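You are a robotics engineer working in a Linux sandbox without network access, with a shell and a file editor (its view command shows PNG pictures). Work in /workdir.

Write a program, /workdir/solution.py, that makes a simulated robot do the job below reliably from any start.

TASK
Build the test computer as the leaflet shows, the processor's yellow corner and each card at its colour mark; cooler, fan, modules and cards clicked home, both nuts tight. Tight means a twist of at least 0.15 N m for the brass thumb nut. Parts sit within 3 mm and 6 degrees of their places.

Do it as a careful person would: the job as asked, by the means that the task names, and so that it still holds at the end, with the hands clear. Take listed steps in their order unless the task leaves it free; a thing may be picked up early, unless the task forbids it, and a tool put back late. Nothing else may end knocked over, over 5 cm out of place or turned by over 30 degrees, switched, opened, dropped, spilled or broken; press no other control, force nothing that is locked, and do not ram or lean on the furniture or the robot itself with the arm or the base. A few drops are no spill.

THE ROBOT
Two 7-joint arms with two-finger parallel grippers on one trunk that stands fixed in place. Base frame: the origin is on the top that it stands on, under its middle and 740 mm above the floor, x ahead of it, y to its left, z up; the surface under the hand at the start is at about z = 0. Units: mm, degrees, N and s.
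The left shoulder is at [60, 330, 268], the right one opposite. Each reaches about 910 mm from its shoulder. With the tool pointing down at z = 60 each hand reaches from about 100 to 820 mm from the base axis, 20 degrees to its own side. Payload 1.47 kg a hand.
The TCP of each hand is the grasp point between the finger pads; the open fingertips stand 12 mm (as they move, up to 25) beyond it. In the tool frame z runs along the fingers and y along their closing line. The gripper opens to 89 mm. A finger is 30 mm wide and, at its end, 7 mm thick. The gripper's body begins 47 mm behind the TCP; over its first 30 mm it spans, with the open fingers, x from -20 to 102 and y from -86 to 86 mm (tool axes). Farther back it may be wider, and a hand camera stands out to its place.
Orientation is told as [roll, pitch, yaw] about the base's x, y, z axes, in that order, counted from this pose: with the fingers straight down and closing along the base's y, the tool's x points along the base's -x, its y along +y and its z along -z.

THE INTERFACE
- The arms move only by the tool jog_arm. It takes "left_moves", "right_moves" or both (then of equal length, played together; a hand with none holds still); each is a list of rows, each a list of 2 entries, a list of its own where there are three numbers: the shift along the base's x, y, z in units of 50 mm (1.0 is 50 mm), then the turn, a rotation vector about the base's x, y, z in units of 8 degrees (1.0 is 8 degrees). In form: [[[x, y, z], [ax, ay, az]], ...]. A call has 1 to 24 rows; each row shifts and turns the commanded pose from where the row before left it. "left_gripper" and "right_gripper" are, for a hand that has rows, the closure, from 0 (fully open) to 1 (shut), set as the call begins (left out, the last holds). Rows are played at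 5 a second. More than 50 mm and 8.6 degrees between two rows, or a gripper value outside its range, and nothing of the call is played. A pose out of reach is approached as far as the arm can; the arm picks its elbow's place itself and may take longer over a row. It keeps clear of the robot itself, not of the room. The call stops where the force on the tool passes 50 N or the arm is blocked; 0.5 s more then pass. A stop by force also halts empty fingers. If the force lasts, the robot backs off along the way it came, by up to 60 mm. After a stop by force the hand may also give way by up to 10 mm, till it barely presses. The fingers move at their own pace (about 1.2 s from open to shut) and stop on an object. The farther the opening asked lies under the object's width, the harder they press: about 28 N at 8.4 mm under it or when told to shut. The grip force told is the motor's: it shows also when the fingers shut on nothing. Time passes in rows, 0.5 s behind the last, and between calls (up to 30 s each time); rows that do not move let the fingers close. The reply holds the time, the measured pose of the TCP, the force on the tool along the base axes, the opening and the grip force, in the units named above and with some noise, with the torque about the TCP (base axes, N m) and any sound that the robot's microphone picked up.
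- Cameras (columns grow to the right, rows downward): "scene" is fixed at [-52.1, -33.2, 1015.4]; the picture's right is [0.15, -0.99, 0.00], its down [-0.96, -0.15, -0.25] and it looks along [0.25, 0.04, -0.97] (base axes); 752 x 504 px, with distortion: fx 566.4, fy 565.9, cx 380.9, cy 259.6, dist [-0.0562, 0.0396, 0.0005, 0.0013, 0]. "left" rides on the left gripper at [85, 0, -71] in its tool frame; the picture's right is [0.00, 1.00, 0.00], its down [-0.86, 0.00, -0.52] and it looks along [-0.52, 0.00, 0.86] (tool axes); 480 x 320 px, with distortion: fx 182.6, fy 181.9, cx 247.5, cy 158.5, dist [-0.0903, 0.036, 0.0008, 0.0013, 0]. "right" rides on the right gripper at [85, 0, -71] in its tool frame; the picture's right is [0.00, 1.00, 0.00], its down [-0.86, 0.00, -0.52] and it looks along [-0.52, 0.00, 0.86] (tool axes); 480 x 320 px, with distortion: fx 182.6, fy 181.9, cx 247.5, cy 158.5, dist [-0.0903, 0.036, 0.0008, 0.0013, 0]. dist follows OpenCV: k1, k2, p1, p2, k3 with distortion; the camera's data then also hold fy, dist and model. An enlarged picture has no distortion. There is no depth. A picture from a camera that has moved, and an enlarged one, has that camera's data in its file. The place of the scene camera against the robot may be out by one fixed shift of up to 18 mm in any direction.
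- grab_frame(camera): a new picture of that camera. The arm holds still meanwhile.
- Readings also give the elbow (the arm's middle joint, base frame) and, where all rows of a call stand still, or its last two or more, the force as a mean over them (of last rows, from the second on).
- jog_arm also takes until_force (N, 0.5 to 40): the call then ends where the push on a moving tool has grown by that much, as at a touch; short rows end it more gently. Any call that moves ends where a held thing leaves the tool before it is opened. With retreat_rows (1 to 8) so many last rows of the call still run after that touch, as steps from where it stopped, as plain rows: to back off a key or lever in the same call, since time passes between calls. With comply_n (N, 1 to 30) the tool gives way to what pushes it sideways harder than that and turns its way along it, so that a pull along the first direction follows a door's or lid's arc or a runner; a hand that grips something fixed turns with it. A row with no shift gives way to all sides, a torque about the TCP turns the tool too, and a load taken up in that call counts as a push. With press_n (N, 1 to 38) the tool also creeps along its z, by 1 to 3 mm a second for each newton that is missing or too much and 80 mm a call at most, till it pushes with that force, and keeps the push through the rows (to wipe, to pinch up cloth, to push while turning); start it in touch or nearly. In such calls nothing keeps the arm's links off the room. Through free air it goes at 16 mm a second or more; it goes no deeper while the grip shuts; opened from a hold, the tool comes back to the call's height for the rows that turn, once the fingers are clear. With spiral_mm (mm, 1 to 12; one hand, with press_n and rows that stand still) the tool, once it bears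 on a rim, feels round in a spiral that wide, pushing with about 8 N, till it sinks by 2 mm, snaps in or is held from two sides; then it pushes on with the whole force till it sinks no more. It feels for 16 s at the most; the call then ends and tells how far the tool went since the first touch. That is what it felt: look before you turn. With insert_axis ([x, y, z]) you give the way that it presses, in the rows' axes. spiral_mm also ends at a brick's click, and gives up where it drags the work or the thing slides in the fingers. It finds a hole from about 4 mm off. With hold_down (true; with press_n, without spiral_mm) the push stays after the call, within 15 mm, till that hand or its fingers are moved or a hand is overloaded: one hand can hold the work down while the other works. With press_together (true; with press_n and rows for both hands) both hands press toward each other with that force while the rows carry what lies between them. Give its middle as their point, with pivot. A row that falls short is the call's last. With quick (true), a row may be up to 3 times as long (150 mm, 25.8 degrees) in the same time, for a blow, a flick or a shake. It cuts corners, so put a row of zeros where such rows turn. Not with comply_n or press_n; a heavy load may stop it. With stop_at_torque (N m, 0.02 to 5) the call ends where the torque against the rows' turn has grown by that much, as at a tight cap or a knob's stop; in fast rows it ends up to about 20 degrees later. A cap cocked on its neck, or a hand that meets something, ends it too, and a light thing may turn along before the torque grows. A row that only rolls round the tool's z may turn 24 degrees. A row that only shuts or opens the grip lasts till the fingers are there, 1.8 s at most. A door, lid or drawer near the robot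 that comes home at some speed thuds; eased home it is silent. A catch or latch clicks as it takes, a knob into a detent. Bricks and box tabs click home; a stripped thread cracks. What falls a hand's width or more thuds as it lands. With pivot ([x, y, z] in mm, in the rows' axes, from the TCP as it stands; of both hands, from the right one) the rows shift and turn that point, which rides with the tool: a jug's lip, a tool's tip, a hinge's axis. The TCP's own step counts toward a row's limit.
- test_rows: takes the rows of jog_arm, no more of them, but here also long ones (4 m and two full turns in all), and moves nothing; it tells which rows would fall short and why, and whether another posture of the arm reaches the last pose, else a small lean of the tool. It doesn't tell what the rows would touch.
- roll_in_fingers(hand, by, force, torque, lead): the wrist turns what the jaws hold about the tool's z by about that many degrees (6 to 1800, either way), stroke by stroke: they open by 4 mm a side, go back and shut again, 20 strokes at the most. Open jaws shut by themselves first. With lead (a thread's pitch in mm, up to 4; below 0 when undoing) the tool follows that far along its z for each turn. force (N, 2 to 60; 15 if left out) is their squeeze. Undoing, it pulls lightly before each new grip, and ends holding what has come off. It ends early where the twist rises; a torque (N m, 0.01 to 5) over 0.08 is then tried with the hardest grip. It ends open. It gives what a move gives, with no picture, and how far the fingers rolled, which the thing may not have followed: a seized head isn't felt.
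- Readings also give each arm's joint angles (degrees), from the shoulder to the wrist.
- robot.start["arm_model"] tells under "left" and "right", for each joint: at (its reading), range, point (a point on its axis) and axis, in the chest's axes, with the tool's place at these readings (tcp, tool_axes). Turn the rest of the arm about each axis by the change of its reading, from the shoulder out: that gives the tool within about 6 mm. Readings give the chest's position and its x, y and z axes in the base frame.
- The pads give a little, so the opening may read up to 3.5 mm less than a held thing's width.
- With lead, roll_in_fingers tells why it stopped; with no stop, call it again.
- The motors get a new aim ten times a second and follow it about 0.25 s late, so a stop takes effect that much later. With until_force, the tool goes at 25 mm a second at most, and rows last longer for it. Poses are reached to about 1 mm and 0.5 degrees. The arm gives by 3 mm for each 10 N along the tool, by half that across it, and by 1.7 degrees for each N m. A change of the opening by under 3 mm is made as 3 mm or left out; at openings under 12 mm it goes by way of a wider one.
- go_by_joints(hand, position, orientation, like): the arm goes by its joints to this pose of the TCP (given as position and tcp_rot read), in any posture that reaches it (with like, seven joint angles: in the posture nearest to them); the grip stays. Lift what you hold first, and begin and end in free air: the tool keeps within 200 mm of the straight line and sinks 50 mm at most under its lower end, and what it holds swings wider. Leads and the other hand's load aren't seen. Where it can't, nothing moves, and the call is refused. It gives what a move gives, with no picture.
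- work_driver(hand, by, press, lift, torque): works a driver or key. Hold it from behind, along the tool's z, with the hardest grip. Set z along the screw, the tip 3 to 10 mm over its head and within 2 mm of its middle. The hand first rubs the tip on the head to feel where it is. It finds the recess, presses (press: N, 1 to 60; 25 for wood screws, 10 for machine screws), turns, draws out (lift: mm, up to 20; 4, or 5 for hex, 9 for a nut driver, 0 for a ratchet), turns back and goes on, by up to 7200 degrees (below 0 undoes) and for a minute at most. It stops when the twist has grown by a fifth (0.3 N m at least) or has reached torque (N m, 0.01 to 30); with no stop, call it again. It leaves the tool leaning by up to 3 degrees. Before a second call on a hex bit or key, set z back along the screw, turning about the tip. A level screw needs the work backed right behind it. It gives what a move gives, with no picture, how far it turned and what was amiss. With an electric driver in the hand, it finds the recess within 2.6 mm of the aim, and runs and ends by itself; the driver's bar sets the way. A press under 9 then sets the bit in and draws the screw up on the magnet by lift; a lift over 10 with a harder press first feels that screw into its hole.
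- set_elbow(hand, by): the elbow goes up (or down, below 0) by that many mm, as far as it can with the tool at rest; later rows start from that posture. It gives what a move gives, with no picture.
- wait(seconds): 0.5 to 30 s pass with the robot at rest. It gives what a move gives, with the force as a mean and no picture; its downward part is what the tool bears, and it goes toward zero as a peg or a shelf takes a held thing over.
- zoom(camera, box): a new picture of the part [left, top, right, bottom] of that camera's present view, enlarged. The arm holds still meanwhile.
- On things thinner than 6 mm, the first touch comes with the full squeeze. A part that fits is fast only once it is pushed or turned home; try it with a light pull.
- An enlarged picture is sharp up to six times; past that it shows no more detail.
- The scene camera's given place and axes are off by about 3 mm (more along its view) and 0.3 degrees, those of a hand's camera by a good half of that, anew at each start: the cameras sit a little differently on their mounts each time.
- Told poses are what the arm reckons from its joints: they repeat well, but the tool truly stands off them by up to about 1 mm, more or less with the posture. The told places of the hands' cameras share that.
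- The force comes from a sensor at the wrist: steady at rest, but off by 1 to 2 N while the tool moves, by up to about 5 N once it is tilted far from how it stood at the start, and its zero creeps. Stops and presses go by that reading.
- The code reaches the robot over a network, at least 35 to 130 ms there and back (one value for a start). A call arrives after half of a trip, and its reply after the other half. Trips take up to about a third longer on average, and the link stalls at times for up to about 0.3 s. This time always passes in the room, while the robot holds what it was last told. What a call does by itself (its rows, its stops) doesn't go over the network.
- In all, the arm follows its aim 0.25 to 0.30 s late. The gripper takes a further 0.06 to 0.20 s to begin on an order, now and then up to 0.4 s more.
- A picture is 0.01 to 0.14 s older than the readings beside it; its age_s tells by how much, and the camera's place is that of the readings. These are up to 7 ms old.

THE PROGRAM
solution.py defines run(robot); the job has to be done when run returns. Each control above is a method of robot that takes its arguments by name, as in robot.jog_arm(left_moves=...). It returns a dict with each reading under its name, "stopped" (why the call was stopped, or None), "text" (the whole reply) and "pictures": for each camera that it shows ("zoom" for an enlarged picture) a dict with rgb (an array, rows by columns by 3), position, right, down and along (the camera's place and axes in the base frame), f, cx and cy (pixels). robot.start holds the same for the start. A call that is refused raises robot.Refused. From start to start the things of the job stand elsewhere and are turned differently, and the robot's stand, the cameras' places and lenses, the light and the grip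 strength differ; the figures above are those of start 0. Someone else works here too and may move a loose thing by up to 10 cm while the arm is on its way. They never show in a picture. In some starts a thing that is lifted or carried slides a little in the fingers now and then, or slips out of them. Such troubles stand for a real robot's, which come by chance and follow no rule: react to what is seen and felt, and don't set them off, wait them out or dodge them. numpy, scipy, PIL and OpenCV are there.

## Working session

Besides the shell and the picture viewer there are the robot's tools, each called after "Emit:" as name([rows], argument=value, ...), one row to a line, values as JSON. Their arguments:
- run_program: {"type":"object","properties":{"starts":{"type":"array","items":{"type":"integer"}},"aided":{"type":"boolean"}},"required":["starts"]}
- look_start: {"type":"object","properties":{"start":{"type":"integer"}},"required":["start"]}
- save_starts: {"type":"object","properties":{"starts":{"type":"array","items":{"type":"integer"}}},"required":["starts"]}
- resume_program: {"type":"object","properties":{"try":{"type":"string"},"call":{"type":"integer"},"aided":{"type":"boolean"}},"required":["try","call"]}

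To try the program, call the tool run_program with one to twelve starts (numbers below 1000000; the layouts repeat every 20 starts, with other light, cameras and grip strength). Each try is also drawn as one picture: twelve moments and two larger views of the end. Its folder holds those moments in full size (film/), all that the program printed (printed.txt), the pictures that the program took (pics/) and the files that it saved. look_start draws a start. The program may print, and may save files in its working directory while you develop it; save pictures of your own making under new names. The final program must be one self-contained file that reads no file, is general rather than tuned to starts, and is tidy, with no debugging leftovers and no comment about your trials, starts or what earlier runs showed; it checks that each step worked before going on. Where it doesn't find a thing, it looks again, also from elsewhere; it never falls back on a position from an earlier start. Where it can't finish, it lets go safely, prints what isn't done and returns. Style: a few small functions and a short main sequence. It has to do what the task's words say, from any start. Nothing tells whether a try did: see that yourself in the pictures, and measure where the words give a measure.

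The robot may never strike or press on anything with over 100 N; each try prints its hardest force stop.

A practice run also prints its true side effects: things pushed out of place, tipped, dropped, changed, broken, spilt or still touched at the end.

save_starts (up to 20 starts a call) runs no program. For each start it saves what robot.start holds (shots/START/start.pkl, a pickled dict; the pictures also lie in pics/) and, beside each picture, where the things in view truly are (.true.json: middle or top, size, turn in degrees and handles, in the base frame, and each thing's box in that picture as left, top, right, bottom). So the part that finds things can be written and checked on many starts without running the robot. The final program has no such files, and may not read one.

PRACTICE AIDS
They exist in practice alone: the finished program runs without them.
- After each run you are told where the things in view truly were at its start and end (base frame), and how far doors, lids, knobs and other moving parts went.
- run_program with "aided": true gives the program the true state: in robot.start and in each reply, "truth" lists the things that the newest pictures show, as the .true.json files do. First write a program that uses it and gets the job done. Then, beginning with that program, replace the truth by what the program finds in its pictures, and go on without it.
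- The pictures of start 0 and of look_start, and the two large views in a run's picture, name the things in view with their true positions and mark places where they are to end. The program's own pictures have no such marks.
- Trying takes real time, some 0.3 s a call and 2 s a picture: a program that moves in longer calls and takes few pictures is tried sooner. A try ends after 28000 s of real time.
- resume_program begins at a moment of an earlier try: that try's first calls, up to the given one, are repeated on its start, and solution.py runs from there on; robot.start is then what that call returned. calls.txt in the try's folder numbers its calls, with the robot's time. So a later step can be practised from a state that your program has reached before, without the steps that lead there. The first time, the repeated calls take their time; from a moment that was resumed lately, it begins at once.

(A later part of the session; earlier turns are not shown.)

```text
truly, at the start (base frame, mm): test computer chassis middle [227.0, 46.0, 59.0], turned 164.0 degrees; processor middle [275.0, -196.0, 22.0], turned -92.0 degrees; clamp bar middle [244.0, 244.0, 23.0], turned -3.0 degrees; processor cooler middle [346.0, -214.0, 35.0], turned -92.0 degrees; cooler fan middle [272.0, -268.0, 20.0], turned -92.0 degrees; regulator module middle [337.0, -323.0, 33.0], turned -92.0 degrees; memory module middle [218.0, -219.0, 28.0], turned -92.0 degrees; memory module middle [186.0, -217.0, 28.0], turned -92.0 degrees; video card middle [250.0, 381.0, 52.0], turned -93.0 degrees; sound card middle [248.0, 336.0, 52.0], turned -93.0 degrees; modem card middle [246.0, 291.0, 52.0], turned -93.0 degrees; brass thumb nut middle [328.0, -362.0, 11.0], turned 159.0 degrees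; brass thumb nut middle [243.0, -359.0, 10.0], turned -115.0 degrees; computer leaflet middle [567.0, -4.0, 133.0], turned -89.0 degrees; chip holder middle [282.0, -256.0, 14.0], turned -92.0 degrees; card holder middle [250.0, 314.0, 14.0], turned -93.0 degrees
truly, at the end (base frame, mm): test computer chassis middle [226.0, 45.0, 59.0], turned 164.0 degrees; clamp bar middle [249.0, -55.0, 102.0], turned 164.0 degrees; processor cooler middle [166.0, 36.0, 42.0], turned 164.0 degrees; cooler fan middle [166.0, 36.0, 65.0], turned -106.0 degrees; regulator module middle [106.0, 53.0, 39.0], turned 164.0 degrees; memory module middle [176.0, 124.0, 32.0], turned 164.0 degrees; memory module middle [182.0, 147.0, 32.0], turned 164.0 degrees; video card middle [305.0, -4.0, 60.0], turned 164.0 degrees; sound card middle [266.0, 7.0, 59.0], turned 164.0 degrees; modem card middle [226.0, 17.0, 59.0], turned 164.0 degrees; brass thumb nut middle [318.0, -74.0, 113.0], turned 169.0 degrees; brass thumb nut middle [179.0, -35.0, 113.0], turned -36.0 degrees

  #835 1741s jog r  p[178.3, -35.4, 168.5] r[0.3, 0.2, -28.5] F[0.3, 0.0, 0.3] g88.7/0  
  fit#161 CHASSIS 0.93 [-0.18  0.09 -0.01  0.    0.   -0.01]
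  fit#162 NUT 0.71 [-0.24 -0.13 -0.18  0.3   0.44 -0.09]
  * check [-0.48 -0.56 -0.17] 0.53 179.92
  #840 1746s jog l {'gripper': 0.66} p[345.3, 350.4, 500.2] r[0.1, 0.0, 180.0] F[0.0, 0.0, -0.4] g30.0/0  
  #841 1748s go_ r  p[335.9, -129.2, 342.3] r[0.2, 0.8, -101.5] F[0.5, -0.1, 0.3] g88.7/0 [36, -27, 0, 124, 0, 82, -43] 
  #842 1750s go_ r  p[344.6, -350.8, 500.2] r[-0.3, 0.3, -180.0] F[0.4, -0.6, 0.4] g88.7/0 [14, -28, -11, 96, -5, 111, 3] 
  #843 1751s go_ l  p[345.3, 350.3, 500.2] r[0.1, 0.0, 180.0] F[0.0, 0.0, -0.5] g30.0/0 [54, -35, -30, 95, -18, 115, 20] 
RESULT built real 1596 cpu 211 zoo 178/112 go_ 122/154 jog 539/849 wai 4/2                                                                                                                                                                                                                                                                                                                                                                                                                                                                                                                                                                                                                                                                                                                                                                                                                                                                                                                                                                                                                                                                                                                                                                                                                                                                                                                                                                                                                                                                                                                                                                                                                                                                                                                                                                     .

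start 218: the program ran to its end; ended at 1541 s after 777 calls; force stops 0; side effects: none; picture: runs/058_start218/film.png
truly, at the start (base frame, mm): test computer chassis middle [264.0, 16.0, 59.0], turned 153.0 degrees; processor middle [318.0, -198.0, 22.0], turned -87.0 degrees; clamp bar middle [352.0, 244.0, 23.0], turned -14.0 degrees; processor cooler middle [391.0, -210.0, 35.0], turned -87.0 degrees; cooler fan middle [322.0, -270.0, 20.0], turned -87.0 degrees; regulator module middle [393.0, -320.0, 33.0], turned -87.0 degrees; memory module middle [265.0, -226.0, 28.0], turned -87.0 degrees; memory module middle [233.0, -228.0, 28.0], turned -87.0 degrees; video card middle [385.0, 376.0, 52.0], turned -104.0 degrees; sound card middle [374.0, 333.0, 52.0], turned -104.0 degrees; modem card middle [364.0, 289.0, 52.0], turned -104.0 degrees; brass thumb nut middle [216.0, -358.0, 10.0], turned -170.0 degrees; brass thumb nut middle [455.0, -358.0, 8.0], turned -146.0 degrees; computer leaflet middle [613.0, 53.0, 133.0], turned -89.0 degrees; chip holder middle [332.0, -258.0, 14.0], turned -87.0 degrees; card holder middle [372.0, 311.0, 14.0], turned -104.0 degrees
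truly, at the end (base frame, mm): test computer chassis middle [264.0, 16.0, 59.0], turned 153.0 degrees; processor middle [202.0, 19.0, 26.0], turned 153.0 degrees; clamp bar middle [265.0, -87.0, 102.0], turned 153.0 degrees; processor cooler middle [202.0, 19.0, 42.0], turned -27.0 degrees; cooler fan middle [202.0, 19.0, 65.0], turned 153.0 degrees; regulator module middle [147.0, 47.0, 39.0], turned 153.0 degrees; memory module middle [229.0, 103.0, 33.0], turned 153.0 degrees; memory module middle [241.0, 124.0, 32.0], turned -27.0 degrees; video card middle [330.0, -48.0, 59.0], turned 153.0 degrees; sound card middle [294.0, -30.0, 59.0], turned 153.0 degrees; modem card middle [258.0, -12.0, 59.0], turned 153.0 degrees; brass thumb nut middle [201.0, -54.0, 113.0], turned 106.0 degrees; brass thumb nut middle [329.0, -119.0, 113.0], turned 129.0 degrees
, 0.2] g88.4/0  
  #767 1531s jog r  p[345.3, -99.3, 167.9] r[0.0, 0.2, 143.6] F[0.2, -0.3, 0.1] g88.4/0  
  #770 1532s jog r  p[314.9, -140.1, 167.9] r[0.0, 0.2, 143.6] F[0.1, 0.3, 0.2] g88.4/0  
  fit#146 CHASSIS 0.87 [-0.03 -0.12 -0.04 -0.    0.   -0.17]
  fit#147 NUT 0.84 [-0.03 -0.15 -0.43  0.42 -0.38 -0.01]
  * check [ 1.41  0.12 -0.42] 0.56 149.99
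  #775 1537s go_ r  p[373.5, -198.9, 346.2] r[-1.4, 0.3, 166.2] F[-0.1, 0.5, 0.5] g88.4/0 [13, -28, 7, 124, 4, 83, 32] 
  #776 1539s go_ r  p[344.6, -349.5, 499.6] r[-0.1, 0.1, 179.8] F[-0.4, 0.1, 0.8] g88.4/0 [14, -27, -11, 96, -5, 111, 3] 
  #777 1541s go_ l  p[344.8, 349.4, 500.2] r[-0.2, 0.1, -179.8] F[-0.1, 0.2, -0.2] g88.7/0 [54, -35, -30, 95, -19, 115, 21] 
RESULT built real 1459 cpu 157 zoo 163/99 go_ 107/120 jog 503/778 wai 4/2                                                                                                                                                                                                                                                                                                                                                                                                                                                                                                                                                                                                                                                                                                                                                                                                                                                                                                                                                                                                                                                                                                                                                                                                                                                                                                                                                                                                                                                                                                                                                                                                                                                                                                                                                                     .

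start 219: the program ran to its end; ended at 1538 s after 742 calls; force stops 0; side effects: none; picture: runs/058_start219/film.png
truly, at the start (base frame, mm): test computer chassis middle [303.0, 21.0, 59.0], turned -162.0 degrees; processor middle [331.0, -202.0, 22.0], turned -86.0 degrees; clamp bar middle [327.0, 240.0, 23.0], turned 3.0 degrees; processor cooler middle [404.0, -212.0, 35.0], turned -86.0 degrees; cooler fan middle [336.0, -274.0, 20.0], turned -86.0 degrees; regulator module middle [407.0, -322.0, 33.0], turned -86.0 degrees; memory module middle [277.0, -231.0, 28.0], turned -86.0 degrees; memory module middle [246.0, -233.0, 28.0], turned -86.0 degrees; video card middle [320.0, 376.0, 52.0], turned -87.0 degrees; sound card middle [323.0, 332.0, 52.0], turned -87.0 degrees; modem card middle [325.0, 287.0, 52.0], turned -87.0 degrees; brass thumb nut middle [262.0, -339.0, 18.0], turned 94.0 degrees; brass thumb nut middle [393.0, -368.0, 11.0], turned -179.0 degrees; computer leaflet middle [609.0, 6.0, 133.0], turned -87.0 degrees; chip holder middle [345.0, -261.0, 14.0], turned -86.0 degrees; card holder middle [326.0, 310.0, 14.0], turned -87.0 degrees
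truly, at the end (base frame, mm): test computer chassis middle [300.0, 21.0, 59.0], turned -163.0 degrees; processor middle [254.0, -19.0, 26.0], turned -163.0 degrees; clamp bar middle [373.0, -51.0, 102.0], turned -163.0 degrees; processor cooler middle [254.0, -19.0, 42.0], turned -163.0 degrees; cooler fan middle [254.0, -19.0, 65.0], turned -163.0 degrees; regulator module middle [195.0, -38.0, 39.0], turned -163.0 degrees; memory module middle [215.0, 60.0, 32.0], turned -163.0 degrees; memory module middle [209.0, 83.0, 33.0], turned 17.0 degrees; video card middle [393.0, 21.0, 59.0], turned -163.0 degrees; sound card middle [354.0, 9.0, 59.0], turned -163.0 degrees; modem card middle [315.0, -2.0, 59.0], turned -163.0 degrees; brass thumb nut middle [304.0, -73.0, 113.0], turned -143.0 degrees; brass thumb nut middle [442.0, -31.0, 113.0], turned -3.0 degrees
 g88.8/0  
  #732 1528s jog l  p[296.6, -47.8, 168.0] r[0.0, -0.1, -165.5] F[0.3, -0.1, -0.3] g88.8/0  
  #735 1530s jog l  p[309.1, -96.1, 167.9] r[0.0, -0.1, -165.5] F[-0.3, 0.2, -0.3] g88.8/0  
  fit#137 CHASSIS 0.83 [-0.89  1.21  0.04  0.    0.   -0.33]
  fit#138 NUT 0.81 [-0.75  0.52 -0.24  0.15 -0.4   0.09]
  * check [ 1.06 -0.27 -0.23] 0.42 150.09
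  #740 1534s go_ r  p[345.0, -349.8, 499.9] r[0.0, 0.1, -179.9] F[-0.3, -0.9, 0.8] g88.8/0 [15, -27, -11, 96, -5, 111, 3] 
  #741 1536s go_ l  p[393.7, 80.5, 392.1] r[-5.6, 10.5, -174.9] F[0.2, 0.1, -0.7] g88.8/0 [46, -14, -2, 106, -12, 85, 50] 
  #742 1538s go_ l  p[344.5, 349.3, 500.3] r[0.0, 0.2, 180.0] F[0.1, 0.5, -0.1] g88.8/0 [55, -36, -30, 95, -19, 115, 21] 
RESULT built real 1368 cpu 134 zoo 148/96 go_ 96/120 jog 496/759 wai 2/1                                                                                                                                                                                                                                                                                                                                                                                                                                                                                                                                                                                                                                                                                                                                                                                                                                                                                                                                                                                                                                                                                                                                                                                                                                                                                                                                                                                                                                                                                                                                                                                                                                                                                                                                                                     .

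start 220: the program ran to its end; ended at 1723 s after 842 calls; force stops 0; side effects: none; picture: runs/058_start220/film.png
truly, at the start (base frame, mm): test computer chassis middle [233.0, 53.0, 59.0], turned 180.0 degrees; processor middle [225.0, -195.0, 22.0], turned -90.0 degrees; clamp bar middle [264.0, 233.0, 23.0], turned -8.0 degrees; processor cooler middle [152.0, -102.0, 23.0], turned 177.0 degrees; cooler fan middle [266.0, -109.0, 6.0], turned 81.0 degrees; regulator module middle [293.0, -320.0, 33.0], turned -90.0 degrees; memory module middle [170.0, -220.0, 28.0], turned -90.0 degrees; memory module middle [138.0, -220.0, 28.0], turned -90.0 degrees; video card middle [283.0, 368.0, 52.0], turned -98.0 degrees; sound card middle [277.0, 324.0, 52.0], turned -98.0 degrees; modem card middle [271.0, 279.0, 52.0], turned -98.0 degrees; brass thumb nut middle [262.0, -365.0, 10.0], turned 131.0 degrees; brass thumb nut middle [203.0, -327.0, 18.0], turned 90.0 degrees; computer leaflet middle [520.0, 29.0, 133.0], turned -90.0 degrees; chip holder middle [235.0, -255.0, 14.0], turned -90.0 degrees; card holder middle [276.0, 302.0, 14.0], turned -98.0 degrees
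truly, at the end (base frame, mm): test computer chassis middle [233.0, 53.0, 59.0], turned 180.0 degrees; processor middle [177.0, 28.0, 26.0], turned 180.0 degrees; clamp bar middle [281.0, -37.0, 102.0], turned 0.0 degrees; processor cooler middle [177.0, 29.0, 42.0], turned 180.0 degrees; cooler fan middle [177.0, 29.0, 65.0], turned -90.0 degrees; regulator module middle [115.0, 30.0, 39.0], turned 180.0 degrees; memory module middle [163.0, 116.0, 32.0], turned 180.0 degrees; memory module middle [164.0, 140.0, 32.0], turned 180.0 degrees; video card middle [322.0, 26.0, 59.0], turned 180.0 degrees; sound card middle [281.0, 27.0, 59.0], turned 180.0 degrees; modem card middle [241.0, 27.0, 59.0], turned 180.0 degrees; brass thumb nut middle [209.0, -37.0, 113.0], turned 32.0 degrees; brass thumb nut middle [353.0, -38.0, 113.0], turned -170.0 degrees
89.0/0  
  #832 1714s jog r  p[218.1, -13.2, 168.4] r[0.2, -0.1, 166.4] F[-0.5, 0.1, -0.1] g89.0/0  
  #835 1716s jog r  p[205.5, -61.7, 168.6] r[0.2, -0.1, 166.4] F[-0.8, -0.1, 0.0] g89.0/0  
  fit#166 CHASSIS 0.84 [ 0.32 -0.1  -0.02  0.   -0.   -0.1 ]
  fit#167 NUT 0.76 [ 0.12  0.02 -0.58  0.05 -0.11 -0.07]
  * check [ 0.49  0.27 -0.56] 0.12 59.93
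  #840 1720s go_ r  p[321.3, -130.3, 352.1] r[-2.6, -0.2, 179.4] F[-0.7, -0.4, 0.2] g89.0/0 [21, -31, 11, 125, 8, 84, 30] 
  #841 1722s go_ r  p[345.2, -349.6, 499.9] r[0.1, 0.2, -180.0] F[-0.7, 0.0, 0.0] g89.0/0 [16, -28, -11, 96, -6, 111, 3] 
  #842 1723s go_ l  p[344.7, 350.6, 500.0] r[0.0, -0.1, -179.9] F[-0.4, -0.5, -0.8] g88.3/0 [54, -35, -30, 95, -19, 115, 21] 
RESULT built real 1697 cpu 226 zoo 180/121 go_ 119/151 jog 539/845 wai 4/2                                                                                                                                                                                                                                                                                                                                                                                                                                                                                                                                                                                                                                                                                                                                                                                                                                                                                                                                                                                                                                                                                                                                                                                                                                                                                                                                                                                                                                                                                                                                                                                                                                                                                                                                                                     .

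start 221: the program ran to its end; ended at 2849 s after 1214 calls; force stops 0; side effects: none; picture: runs/058_start221/film.png
truly, at the start (base frame, mm): test computer chassis middle [226.0, 115.0, 59.0], turned 2.0 degrees; processor middle [275.0, -145.0, 22.0], turned -90.0 degrees; clamp bar middle [241.0, 287.0, 23.0], turned -11.0 degrees; processor cooler middle [347.0, -160.0, 35.0], turned -90.0 degrees; cooler fan middle [266.0, -64.0, 6.0], turned -158.0 degrees; regulator module middle [343.0, -270.0, 33.0], turned -90.0 degrees; memory module middle [220.0, -170.0, 28.0], turned -90.0 degrees; memory module middle [188.0, -170.0, 28.0], turned -90.0 degrees; video card middle [267.0, 422.0, 52.0], turned -101.0 degrees; sound card middle [259.0, 377.0, 52.0], turned -101.0 degrees; modem card middle [250.0, 333.0, 52.0], turned -101.0 degrees; brass thumb nut middle [302.0, -312.0, 10.0], turned 16.0 degrees; brass thumb nut middle [253.0, -277.0, 18.0], turned 90.0 degrees; computer leaflet middle [566.0, 62.0, 133.0], turned -87.0 degrees; chip holder middle [285.0, -205.0, 14.0], turned -90.0 degrees; card holder middle [257.0, 355.0, 14.0], turned -101.0 degrees
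truly, at the end (base frame, mm): test computer chassis middle [209.0, 121.0, 59.0], turned 4.0 degrees; processor middle [263.0, 150.0, 26.0], turned 4.0 degrees; clamp bar middle [155.0, 208.0, 102.0], turned 5.0 degrees; processor cooler middle [263.0, 150.0, 42.0], turned 4.0 degrees; cooler fan middle [263.0, 150.0, 65.0], turned 4.0 degrees; regulator module middle [324.0, 155.0, 39.0], turned 4.0 degrees; memory module middle [283.0, 64.0, 32.0], turned 4.0 degrees; memory module middle [285.0, 40.0, 32.0], turned -176.0 degrees; video card middle [118.0, 141.0, 59.0], turned 4.0 degrees; sound card middle [159.0, 144.0, 59.0], turned 4.0 degrees; modem card middle [199.0, 146.0, 59.0], turned 4.0 degrees; brass thumb nut middle [400.0, -40.0, 8.0], turned -69.0 degrees; brass thumb nut middle [226.0, 213.0, 113.0], turned -34.0 degrees
ose now lies on the row's line, as far along as the tool got
  #1208 2840s jog r {'gripper': 0.61} p[397.9, -39.7, 26.6] r[0.0, 0.1, 0.1] F[0.7, -0.9, -0.3] g34.7/0  
  #1209 2842s jog r  p[398.3, -40.4, 46.6] r[0.0, 0.1, 0.1] F[0.5, -1.0, -0.5] g34.7/0  
  #1210 2844s jog r  p[398.3, -39.5, 168.2] r[0.0, 0.1, 0.1] F[0.7, -0.8, -0.5] g34.7/0  
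  #1211 2846s go_ r  p[441.3, -181.1, 341.8] r[2.1, -7.8, -89.9] F[0.6, -0.5, -0.5] g34.7/0 [-3, -14, 25, 112, -2, 82, -68] 
  #1212 2848s go_ r  p[344.7, -350.5, 500.6] r[-0.1, 0.4, -179.8] F[0.5, -0.8, -0.3] g34.7/0 [15, -28, -11, 96, -5, 111, 3] 
  #1213 2849s go_ l  p[345.2, 350.0, 500.5] r[-0.1, 0.2, -180.0] F[0.7, -0.1, -0.1] g88.7/0 [55, -35, -30, 95, -19, 115, 21] 
RESULT [10] real 3009 cpu 1096 zoo 294/163 go_ 231/430 jog 672/880 wai 16/8                                                                                                                                                                                                                                                                                                                                                                                                                                                                                                                                                                                                                                                                                                                                                                                                                                                                                                                                                                                                                                                                                                                                                                                                                                                                                                                                                                                                                                                                                                                                                                                                                                                                                                                                                                     .

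start 222: the program ran to its end; ended at 1497 s after 727 calls; force stops 0; side effects: none; picture: runs/058_start222/film.png
truly, at the start (base frame, mm): test computer chassis middle [333.0, 66.0, 59.0], turned -179.0 degrees; processor middle [324.0, -219.0, 22.0], turned -91.0 degrees; clamp bar middle [347.0, 232.0, 23.0], turned -10.0 degrees; processor cooler middle [312.0, -102.0, 23.0], turned -22.0 degrees; cooler fan middle [323.0, -291.0, 20.0], turned -91.0 degrees; regulator module middle [390.0, -345.0, 33.0], turned -91.0 degrees; memory module middle [268.0, -243.0, 28.0], turned -91.0 degrees; memory module middle [236.0, -243.0, 28.0], turned -91.0 degrees; video card middle [371.0, 366.0, 52.0], turned -100.0 degrees; sound card middle [363.0, 322.0, 52.0], turned -100.0 degrees; modem card middle [355.0, 278.0, 52.0], turned -100.0 degrees; brass thumb nut middle [244.0, -350.0, 18.0], turned 89.0 degrees; brass thumb nut middle [300.0, -351.0, 18.0], turned 89.0 degrees; chip holder middle [333.0, -279.0, 14.0], turned -91.0 degrees; computer leaflet middle [629.0, -109.0, 133.0], turned -88.0 degrees; card holder middle [362.0, 300.0, 14.0], turned -100.0 degrees
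truly, at the end (base frame, mm): test computer chassis middle [333.0, 65.0, 59.0], turned -179.0 degrees; processor middle [277.0, 39.0, 26.0], turned -179.0 degrees; clamp bar middle [382.0, -25.0, 102.0], turned -179.0 degrees; processor cooler middle [277.0, 39.0, 42.0], turned -179.0 degrees; cooler fan middle [277.0, 39.0, 65.0], turned -179.0 degrees; regulator module middle [215.0, 38.0, 40.0], turned -179.0 degrees; memory module middle [262.0, 126.0, 32.0], turned -179.0 degrees; memory module middle [261.0, 150.0, 33.0], turned -179.0 degrees; video card middle [422.0, 39.0, 59.0], turned -179.0 degrees; sound card middle [381.0, 39.0, 59.0], turned -179.0 degrees; modem card middle [341.0, 38.0, 59.0], turned -179.0 degrees; brass thumb nut middle [454.0, -24.0, 113.0], turned 7.0 degrees; brass thumb nut middle [310.0, -26.0, 113.0], turned 8.0 degrees
, 0.2, 0.4] g88.9/0  
  #717 1488s jog r  p[307.0, -50.2, 168.0] r[0.1, -0.3, -7.1] F[-0.1, 0.5, 0.5] g88.9/0  
  #720 1490s jog r  p[313.9, -1.2, 168.2] r[0.1, -0.3, -7.1] F[-0.3, 0.1, 0.4] g88.9/0  
  fit#146 CHASSIS 0.92 [ 0.01 -0.54  0.02 -0.    0.   -0.02]
  fit#147 NUT 0.76 [-0.75 -0.08  0.4  -0.34 -0.13  0.03]
  * check [ 0.89 -0.38  0.4 ] 0.36 30.03
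  #725 1494s go_ r  p[410.3, -151.1, 346.9] r[1.9, -1.8, -92.6] F[0.2, 0.0, 0.4] g88.9/0 [25, -17, 3, 115, -2, 81, -59] 
  #726 1496s go_ r  p[344.8, -350.0, 499.9] r[0.0, 0.0, -179.9] F[0.2, 0.3, 0.3] g88.9/0 [14, -27, -11, 96, -5, 111, 3] 
  #727 1497s go_ l  p[344.7, 350.4, 500.2] r[0.1, 0.1, -180.0] F[0.9, -0.1, 0.1] g88.9/0 [55, -35, -30, 95, -19, 115, 21] 
RESULT built real 1404 cpu 191 zoo 149/98 go_ 95/103 jog 481/705 wai 2/1                                                                                                                                                                                                                                                                                                                                                                                                                                                                                                                                                                                                                                                                                                                                                                                                                                                                                                                                                                                                                                                                                                                                                                                                                                                                                                                                                                                                                                                                                                                                                                                                                                                                                                                                                                     .

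start 209: the program ran to its end; ended at 1992 s after 930 calls; force stops 0; side effects: none; picture: runs/058_start209/film.png
truly, at the start (base frame, mm): test computer chassis middle [241.0, -71.0, 59.0], turned 91.0 degrees; processor middle [332.0, -297.0, 22.0], turned -98.0 degrees; clamp bar middle [374.0, 134.0, 23.0], turned 7.0 degrees; processor cooler middle [401.0, -322.0, 35.0], turned -98.0 degrees; cooler fan middle [322.0, -368.0, 20.0], turned -98.0 degrees; regulator module middle [382.0, -430.0, 33.0], turned -98.0 degrees; memory module middle [274.0, -314.0, 28.0], turned -98.0 degrees; memory module middle [242.0, -310.0, 28.0], turned -98.0 degrees; video card middle [359.0, 270.0, 52.0], turned -83.0 degrees; sound card middle [364.0, 225.0, 52.0], turned -83.0 degrees; modem card middle [369.0, 181.0, 52.0], turned -83.0 degrees; brass thumb nut middle [421.0, -395.0, 18.0], turned 3.0 degrees; brass thumb nut middle [292.0, -425.0, 18.0], turned 82.0 degrees; chip holder middle [334.0, -358.0, 14.0], turned -98.0 degrees; computer leaflet middle [613.0, -118.0, 133.0], turned -84.0 degrees; card holder middle [369.0, 204.0, 14.0], turned -83.0 degrees
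truly, at the end (base frame, mm): test computer chassis middle [241.0, -71.0, 59.0], turned 91.0 degrees; processor middle [215.0, -15.0, 26.0], turned 91.0 degrees; clamp bar middle [151.0, -121.0, 102.0], turned 91.0 degrees; processor cooler middle [215.0, -15.0, 42.0], turned -89.0 degrees; cooler fan middle [215.0, -15.0, 65.0], turned 91.0 degrees; regulator module middle [214.0, 47.0, 39.0], turned 91.0 degrees; memory module middle [302.0, 0.0, 32.0], turned 91.0 degrees; memory module middle [326.0, 0.0, 32.0], turned 91.0 degrees; video card middle [216.0, -160.0, 59.0], turned 91.0 degrees; sound card middle [216.0, -119.0, 59.0], turned 91.0 degrees; modem card middle [215.0, -79.0, 59.0], turned 91.0 degrees; brass thumb nut middle [153.0, -192.0, 113.0], turned 58.0 degrees; brass thumb nut middle [150.0, -48.0, 113.0], turned 37.0 degrees
 0.9] g88.4/0  
  #920 1983s jog r  p[126.0, -42.6, 168.4] r[-0.2, 0.0, -104.1] F[1.1, 0.3, 0.4] g88.4/0  
  #923 1984s jog r  p[174.7, -54.9, 168.2] r[-0.3, 0.0, -104.1] F[0.7, 0.2, 0.0] g88.4/0  
  fit#189 CHASSIS 0.94 [ 0.12 -0.01 -0.02  0.    0.    0.04]
  fit#190 NUT 0.69 [-0.22  0.34  0.21  0.1  -0.12  0.03]
  * check [-0.01 -0.85  0.21] 0.15 -29.97
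  #928 1989s go_ r  p[320.5, -130.3, 344.7] r[-1.6, 1.0, -137.9] F[0.6, 0.2, 0.1] g88.4/0 [30, -30, 4, 126, 4, 83, -8] 
  #929 1991s go_ r  p[345.1, -349.3, 499.2] r[0.2, 0.1, -179.8] F[0.9, 0.1, 0.0] g88.4/0 [15, -27, -11, 96, -6, 111, 3] 
  #930 1992s go_ l  p[345.2, 350.3, 499.8] r[0.0, 0.0, 179.9] F[-0.4, -0.3, -1.8] g88.4/0 [55, -35, -30, 95, -19, 115, 21] 
RESULT built real 2003 cpu 348 zoo 214/133 go_ 148/218 jog 560/898 wai 8/7                                                                                                                                                                                                                                                                                                                                                                                                                                                                                                                                                                                                                                                                                                                                                                                                                                                                                                                                                                                                                                                                                                                                                                                                                                                                                                                                                                                                                                                                                                                                                                                                                                                                                                                                                                     .
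```

```bash
cd /workdir && export PYTHONPATH=$PYTHONPATH:dev && python3 dev/sum.py 058_start214 '1[01]' 5000; python3 dev/sum.py 058_start221 '1[01]' 8000
```

```text
##### 058_start214 10 nut#442: {rec#120 NUT 0.88 x2 [319 -309 10] tilt 22} pick right tilt 21.5 tool tilt 21.5 mid [-0 0 23.1] Nt68 Nt73 [g23.2] seat 35.0 0.0 Cs88 Nt70 Nt70 Nt70 Sd71 Cs81 Nt84 touch 5.8 sank to [-1 -0.2 -5.1] pull [3.8 3.2 -2.5] <#492 stopped in row 3 (right hand): the held thing left the tool> 
   !! nut: the right hand met something
      Cs75 Cr76 Cr97 Nt91 {rec#134 NUT 0.04 x1 [405 199 54] tilt 121} {rec#135 NUT 0.00 x1 [442 -52 21] tilt 104} {rec#136 NUT 0.00 x1 [421 132 11] tilt 5} {rec#137 NUT 0.00 x1 [315 -295 22] tilt 98} {rec#138 NUT 0.00 x1 [379 19 42] tilt 85} {rec#139 NUT 0.02 x1 [373 84 46] tilt 63} {rec#140 NUT 0.14 x1 [342 20 40] tilt 42} {rec#141 NUT 0.00 x1 [420 -39 20] tilt 87} {rec#142 NUT 0.15 x1 [362 -42 25] tilt 26} {rec#143 NUT 0.00 x1 [447 -580 20] tilt 103} surveyed s514 []
11 nut#514: <#518 left hand out of reach, approached as far as the arm can: row 1 (row 1: the arm would meet the other arm; short by 4.0 mm and 0.0 degrees)> <#519 left hand out of reach, approached as far as the arm can: row 1 (row 1: the arm would meet the other arm; short by 5.0 mm and 0.0 degrees)> <#520 left hand out of reach, approached as far as the arm can: row 1 (row 1: the arm would meet the other arm; short by 4.0 mm and 0.0 degrees)> <#521 left hand out of reach, approached as far as the arm can: row 1 (row 1: the arm would meet the other arm; short by 4.0 mm and 0.0 degrees)> <#522 left hand out of reach, approached as far as the arm can: row 1 (row 1: the arm would meet the other arm; short by 4.0 mm and 0.0 degrees)> {rec#144 NUT 0.88 x2 [217 -289 16] tilt 0} pick left tilt 0.0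 tool tilt 0.0 mid [-0 -0 18.6] Nt91 Nt93 [g22.8] seat 15.3 -30.0 Cs70 Nt72 Nt73 Nt77 Sd75 Cs81 Nt77 <#558 the left tool went since the first touch: [-0.5, 0.6, -1.4]> touch 9.2 sank to [0.7 -0.4 -3.7] pull [2 -2 -3.8] T.. [g22.8] T-19 Cs80 Nt85 check [0.2 0.0 -0.6] 0.4 -29.9
10 nut#647: {rec#156 NUT 0.00 x2 [338 17 45] tilt 47} {rec#157 NUT 0.01 x2 [337 31 44] tilt 68} 
   !! nut: it is not where it was
      Cs74 Cr83(#159 4,2,-5,-0,-0,-0) Cr98 {rec#161 NUT 0.17 x1 [344 46 42] tilt 108} {rec#162 NUT 0.00 x1 [38 -581 23] tilt 104} surveyed s667 [] {rec#163 NUT 0.01 x2 [338 31 39] tilt 77} {rec#164 NUT 0.01 x2 [338 31 40] tilt 78} 
   !! nut: it is not where it was
      Cs79 Cr84 Cr98 {rec#168 NUT 0.26 x1 [340 38 28] tilt 68} {rec#169 NUT 0.00 x1 [451 -581 21] tilt 95} {rec#170 NUT 0.01 x1 [32 -580 22] tilt 106} surveyed s687 ['nut'] {rec#171 NUT 0.19 x1 [338 41 28] tilt 80} {rec#172 NUT 0.36 x1 [406 260 22] tilt 28} {rec#173 NUT 0.00 x2 [422 268 17] tilt 105} {rec#174 NUT 0.00 x2 [443 295 20] tilt 77} 
   !! nut: it is not where it was
      Cs75 Cr82 Cr98 {rec#178 NUT 0.00 x1 [412 269 22] tilt 102} {rec#179 NUT 0.00 x1 [463 -579 20] tilt 108} {rec#180 NUT 0.02 x1 [27 -580 21] tilt 106} surveyed s712 ['nut'] {rec#181 NUT 0.36 x1 [406 262 18] tilt 30} {rec#182 NUT 0.33 x1 [406 260 22] tilt 30} {rec#183 NUT 0.00 x2 [425 273 17] tilt 93} {rec#184 NUT 0.00 x2 [390 289 20] tilt 97} 
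   !! nut: it is not where it was
      Cs79 Cr85 Cr98 {rec#188 NUT 0.00 x1 [411 266 20] tilt 100} {rec#189 NUT 0.02 x1 [7 -579 21] tilt 106} surveyed s736 ['nut'] {rec#190 NUT 0.00 x1 [393 266 22] tilt 101} {rec#191 NUT 0.38 x1 [406 260 22] tilt 28} {rec#192 NUT 0.00 x2 [406 277 17] tilt 101} {rec#193 NUT 0.00 x2 [438 281 18] tilt 94} 
   !! nut: it is not where it was
      Cs78 Cr84 Cr98 {rec#197 NUT 0.00 x1 [410 267 22] tilt 88} {rec#198 NUT 0.01 x1 [21 -580 21] tilt 107} surveyed s760 ['nut'] {rec#199 NUT 0.35 x1 [406 263 18] tilt 30} {rec#200 NUT 0.38 x1 [406 260 22] tilt 29} {rec#201 NUT 0.00 x1 [396 267 21] tilt 100} {rec#202 NUT 0.00 x1 [34 62 19] tilt 100} {rec#203 NUT 0.00 x1 [33 -475 19] tilt 92} {rec#204 NUT 0.00 x1 [404 266 19] tilt 91} {rec#205 NUT 0.00 x1 [138 212 20] tilt 95} {rec#206 NUT 0.32 x1 [406 262 18] tilt 29} {rec#207 NUT 0.36 x1 [406 259 22] tilt 28} {rec#208 NUT 0.00 x1 [394 277 19] tilt 90} {rec#209 NUT 0.00 x1 [61 468 20] tilt 94} {rec#210 NUT 0.00 x1 [65 -89 22] tilt 118} {rec#211 NUT 0.00 x1 [410 275 18] tilt 80} {rec#212 NUT 0.00 x1 [149 327 18] tilt 90} {rec#213 NUT 0.00 x1 [187 -214 24] tilt 77} 
   !! nut: it is not to be seen
     
RESULT [10] real 2119 cpu 678 zoo 231/208 go_ 138/190 jog 416/605 wai 14/52
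##### 058_start221 10 nut#473: {rec#145 NUT 0.89 x2 [303 -313 11] tilt 45} pick right tilt 44.7 tool tilt 24.2 mid [-3.1 0 21.1] Nt96 Nt91 [g23.1] lay [389.5 -40 30.6] tool tilt 20.0 part tilt 0.4 margin 21.5 {rec#148 NUT 0.60 x2 [401 -40 7] tilt 2} pick right tilt 0.0 tool tilt 0.0 mid [-0 -0 18.6] Nt85 Nt84 [g23.5] seat -0.4 90.0 Cs93 Nt64 Nt65 Nt66 Sd86 Cs78 Nt72 Nt73 Nt73 touch 5.0 sank to [0.8 -0.1 -4.4] pull [-0.1 3.2 -2.8] seat 0.9 90.0 Cs25(#160 -0,3,-1,0,-0,-0) 
   !! nut: the chassis is not where it was
      Cs48(#161 -2,4,-1,0,0,2) surveyed s570 [] seat -2.0 90.0 Cs40(#165 -1,2,-0,0,0,0) Nt49(#166 1,0,0,0,-1,-0) Nt56 Nt60(#168 0,-0,1,0,-7,0) Sd11(#169 -2,1,0,0,0,-0) <#579 right hand out of reach, approached as far as the arm can: row 1 (row 1: the arm would meet the other arm; short by 8.0 mm and 2.0 degrees)> <#580 right hand out of reach, approached as far as the arm can: row 1 (row 1: the arm would meet the other arm; short by 8.0 mm and 2.0 degrees)> <#581 right hand out of reach, approached as far as the arm can: row 1 (row 1: the arm would meet the other arm; short by 8.0 mm and 2.0 degrees)> <#582 right hand out of reach, approached as far as the arm can: row 1 (row 1: the arm would meet the other arm; short by 8.0 mm and 2.0 degrees)> <#583 right hand out of reach, approached as far as the arm can: row 1 (row 1: the arm would meet the other arm; short by 8.0 mm and 2.0 degrees)> 
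   !! nut: the right hand was held up
      Cs55(#170 -9,-2,1,0,0,0) surveyed s594 [] seat -6.2 90.0 
   !! REFUSED go_by_joints it found no way there; nothing moved
      
   !! nut: it found no way there; nothing moved
      Cs95(#174 -5,-0,0,0,0,-0) surveyed s605 [] seat -9.5 90.0 lay [401.6 -39.8 28.4] tool tilt 5.0 part tilt 1.5 margin 30.5 
   !! nut: its seat cannot be reached in this grip
      Cs95 Cr84 Cr96 Nt78 {rec#182 NUT 0.72 x1 [401 -44 14] tilt 5} surveyed s625 []
11 nut#625: {rec#183 NUT 0.62 x2 [254 -276 17] tilt 2} pick left tilt 0.0 tool tilt 0.0 mid [-0 0 18.6] Nt97 Nt89 [g23.1] seat 16.4 -60.0 Cs93 Nt71 Nt72 Nt75 Sd76 Nt77 touch 8.5 sank to [-0.1 -1.3 -4.1] pull [2.4 -2.8 -7.8] T.. [g22.8] T-21 [g23.1] T-14 Cs91 Nt76 check [-0.6 -0.1 -1.3] 0.3 -59.9
10 nut#759: {rec#194 NUT 0.96 x2 [400 -40 7] tilt 1} pick right tilt 0.0 tool tilt 1.3 mid [-0.2 0 19.8] Nt92 Nt89 [g23.5] lay [399.6 -40 27.8] tool tilt 0.0 part tilt 1.3 margin 33.8 {rec#197 NUT 0.60 x2 [401 -40 6] tilt 2} pick right tilt 0.0 tool tilt 0.7 mid [-0.5 -0 20.8] Nt97 Nt91 [g23.1] lay [399.4 -40 28.2] tool tilt 0.0 part tilt 0.7 margin 33.9 {rec#200 NUT 0.86 x2 [400 -40 6] tilt 3} pick right tilt 0.0 tool tilt 0.9 mid [-0.1 0 20.0] Nt88 Nt84 [g23.5] lay [399.5 -40 28.0] tool tilt 0.0 part tilt 0.9 margin 33.8 {rec#203 NUT 0.85 x2 [399 -40 6] tilt 2} pick right tilt 0.0 tool tilt 1.3 mid [2.1 -0 20.4] Nt99 Nt95 [g23.1] lay [401.8 -40 27.8] tool tilt 0.0 part tilt 1.3 margin 34.2 {rec#206 NUT 0.87 x2 [399 -40 7] tilt 2} pick right tilt 0.0 tool tilt 0.3 mid [0.6 -0 20.6] Nt90 Nt85 [g22.8] 
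   !! nut: it cannot be got into a good grip
      surveyed s916 [] lay [400.7 -40 27.7] tool tilt 0.0 part tilt 0.3 margin 34.0 {rec#212 NUT 0.86 x2 [400 -41 7] tilt 1} pick right tilt 0.0 tool tilt 1.5 mid [0.4 -0 20.0] Nt89 Nt89 [g22.8] lay [400.3 -40 27.3] tool tilt 0.0 part tilt 1.5 margin 32.6 {rec#215 NUT 0.80 x2 [400 -42 9] tilt 2} pick right tilt 0.0 tool tilt 0.0 mid [-0.6 -0 19.6] Nt90 Nt79 [g23.1] lay [399 -40 27.2] tool tilt 0.0 part tilt 0.0 margin 30.9 {rec#218 NUT 0.98 x2 [400 -40 7] tilt 3} pick right tilt 0.0 tool tilt 1.2 mid [-0.1 0 20] Nt97 Nt95 [g22.8] lay [399.7 -40 27.5] tool tilt 0.0 part tilt 1.2 margin 33.8 {rec#221 NUT 0.95 x2 [400 -41 7] tilt 1} pick right tilt 0.0 tool tilt 1.0 mid [0.8 -0 20.2] Nt100 Nt97 [g23.1] lay [400.9 -40 28.8] tool tilt 0.0 part tilt 1.0 margin 34.2 
   !! nut: it cannot be got into a good grip
      Cs97 Cr84 Cr97 {rec#227 NUT 0.69 x1 [401 -45 14] tilt 5} surveyed s1057 [] {rec#228 NUT 0.62 x2 [400 -40 7] tilt 2} pick right tilt 0.0 tool tilt 3.1 mid [-0.0 -0 20.5] Nt84 Nt85 [g22.8] lay [401.4 -40 28.3] tool tilt 5.0 part tilt 1.8 margin 28.8 {rec#231 NUT 0.96 x2 [400 -40 7] tilt 1} pick right tilt 0.0 tool tilt 1.4 mid [0.2 0 20.2] Nt96 Nt89 [g23.1] lay [399.9 -40 27.8] tool tilt 0.0 part tilt 1.4 margin 33.9 {rec#234 NUT 0.96 x2 [401 -40 5] tilt 2} pick right tilt 0.0 tool tilt 1.0 mid [-1.2 0 19.6] Nt85 Nt85 [g23.5] lay [398.0 -40 27.1] tool tilt 0.0 part tilt 1.0 margin 30.6 {rec#237 NUT 0.92 x2 [400 -40 6] tilt 2} pick right tilt 0.0 tool tilt 1.0 mid [0.1 -0 19.7] Nt90 Nt83 [g23.1] lay [400.0 -40 27.2] tool tilt 0.0 part tilt 1.0 margin 31.3 {rec#240 NUT 0.97 x2 [400 -40 6] tilt 2} pick right tilt 0.0 tool tilt 1.0 mid [-2.0 -0 19.8] Nt87 Nt90 [g23.1] 
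   !! nut: it cannot be got into a good grip
      lay [398.2 -40 27.1] tool tilt 0.0 part tilt 1.0 margin 30.6
RESULT [10] real 3009 cpu 1096 zoo 294/163 go_ 231/430 jog 672/880 wai 16/8
```

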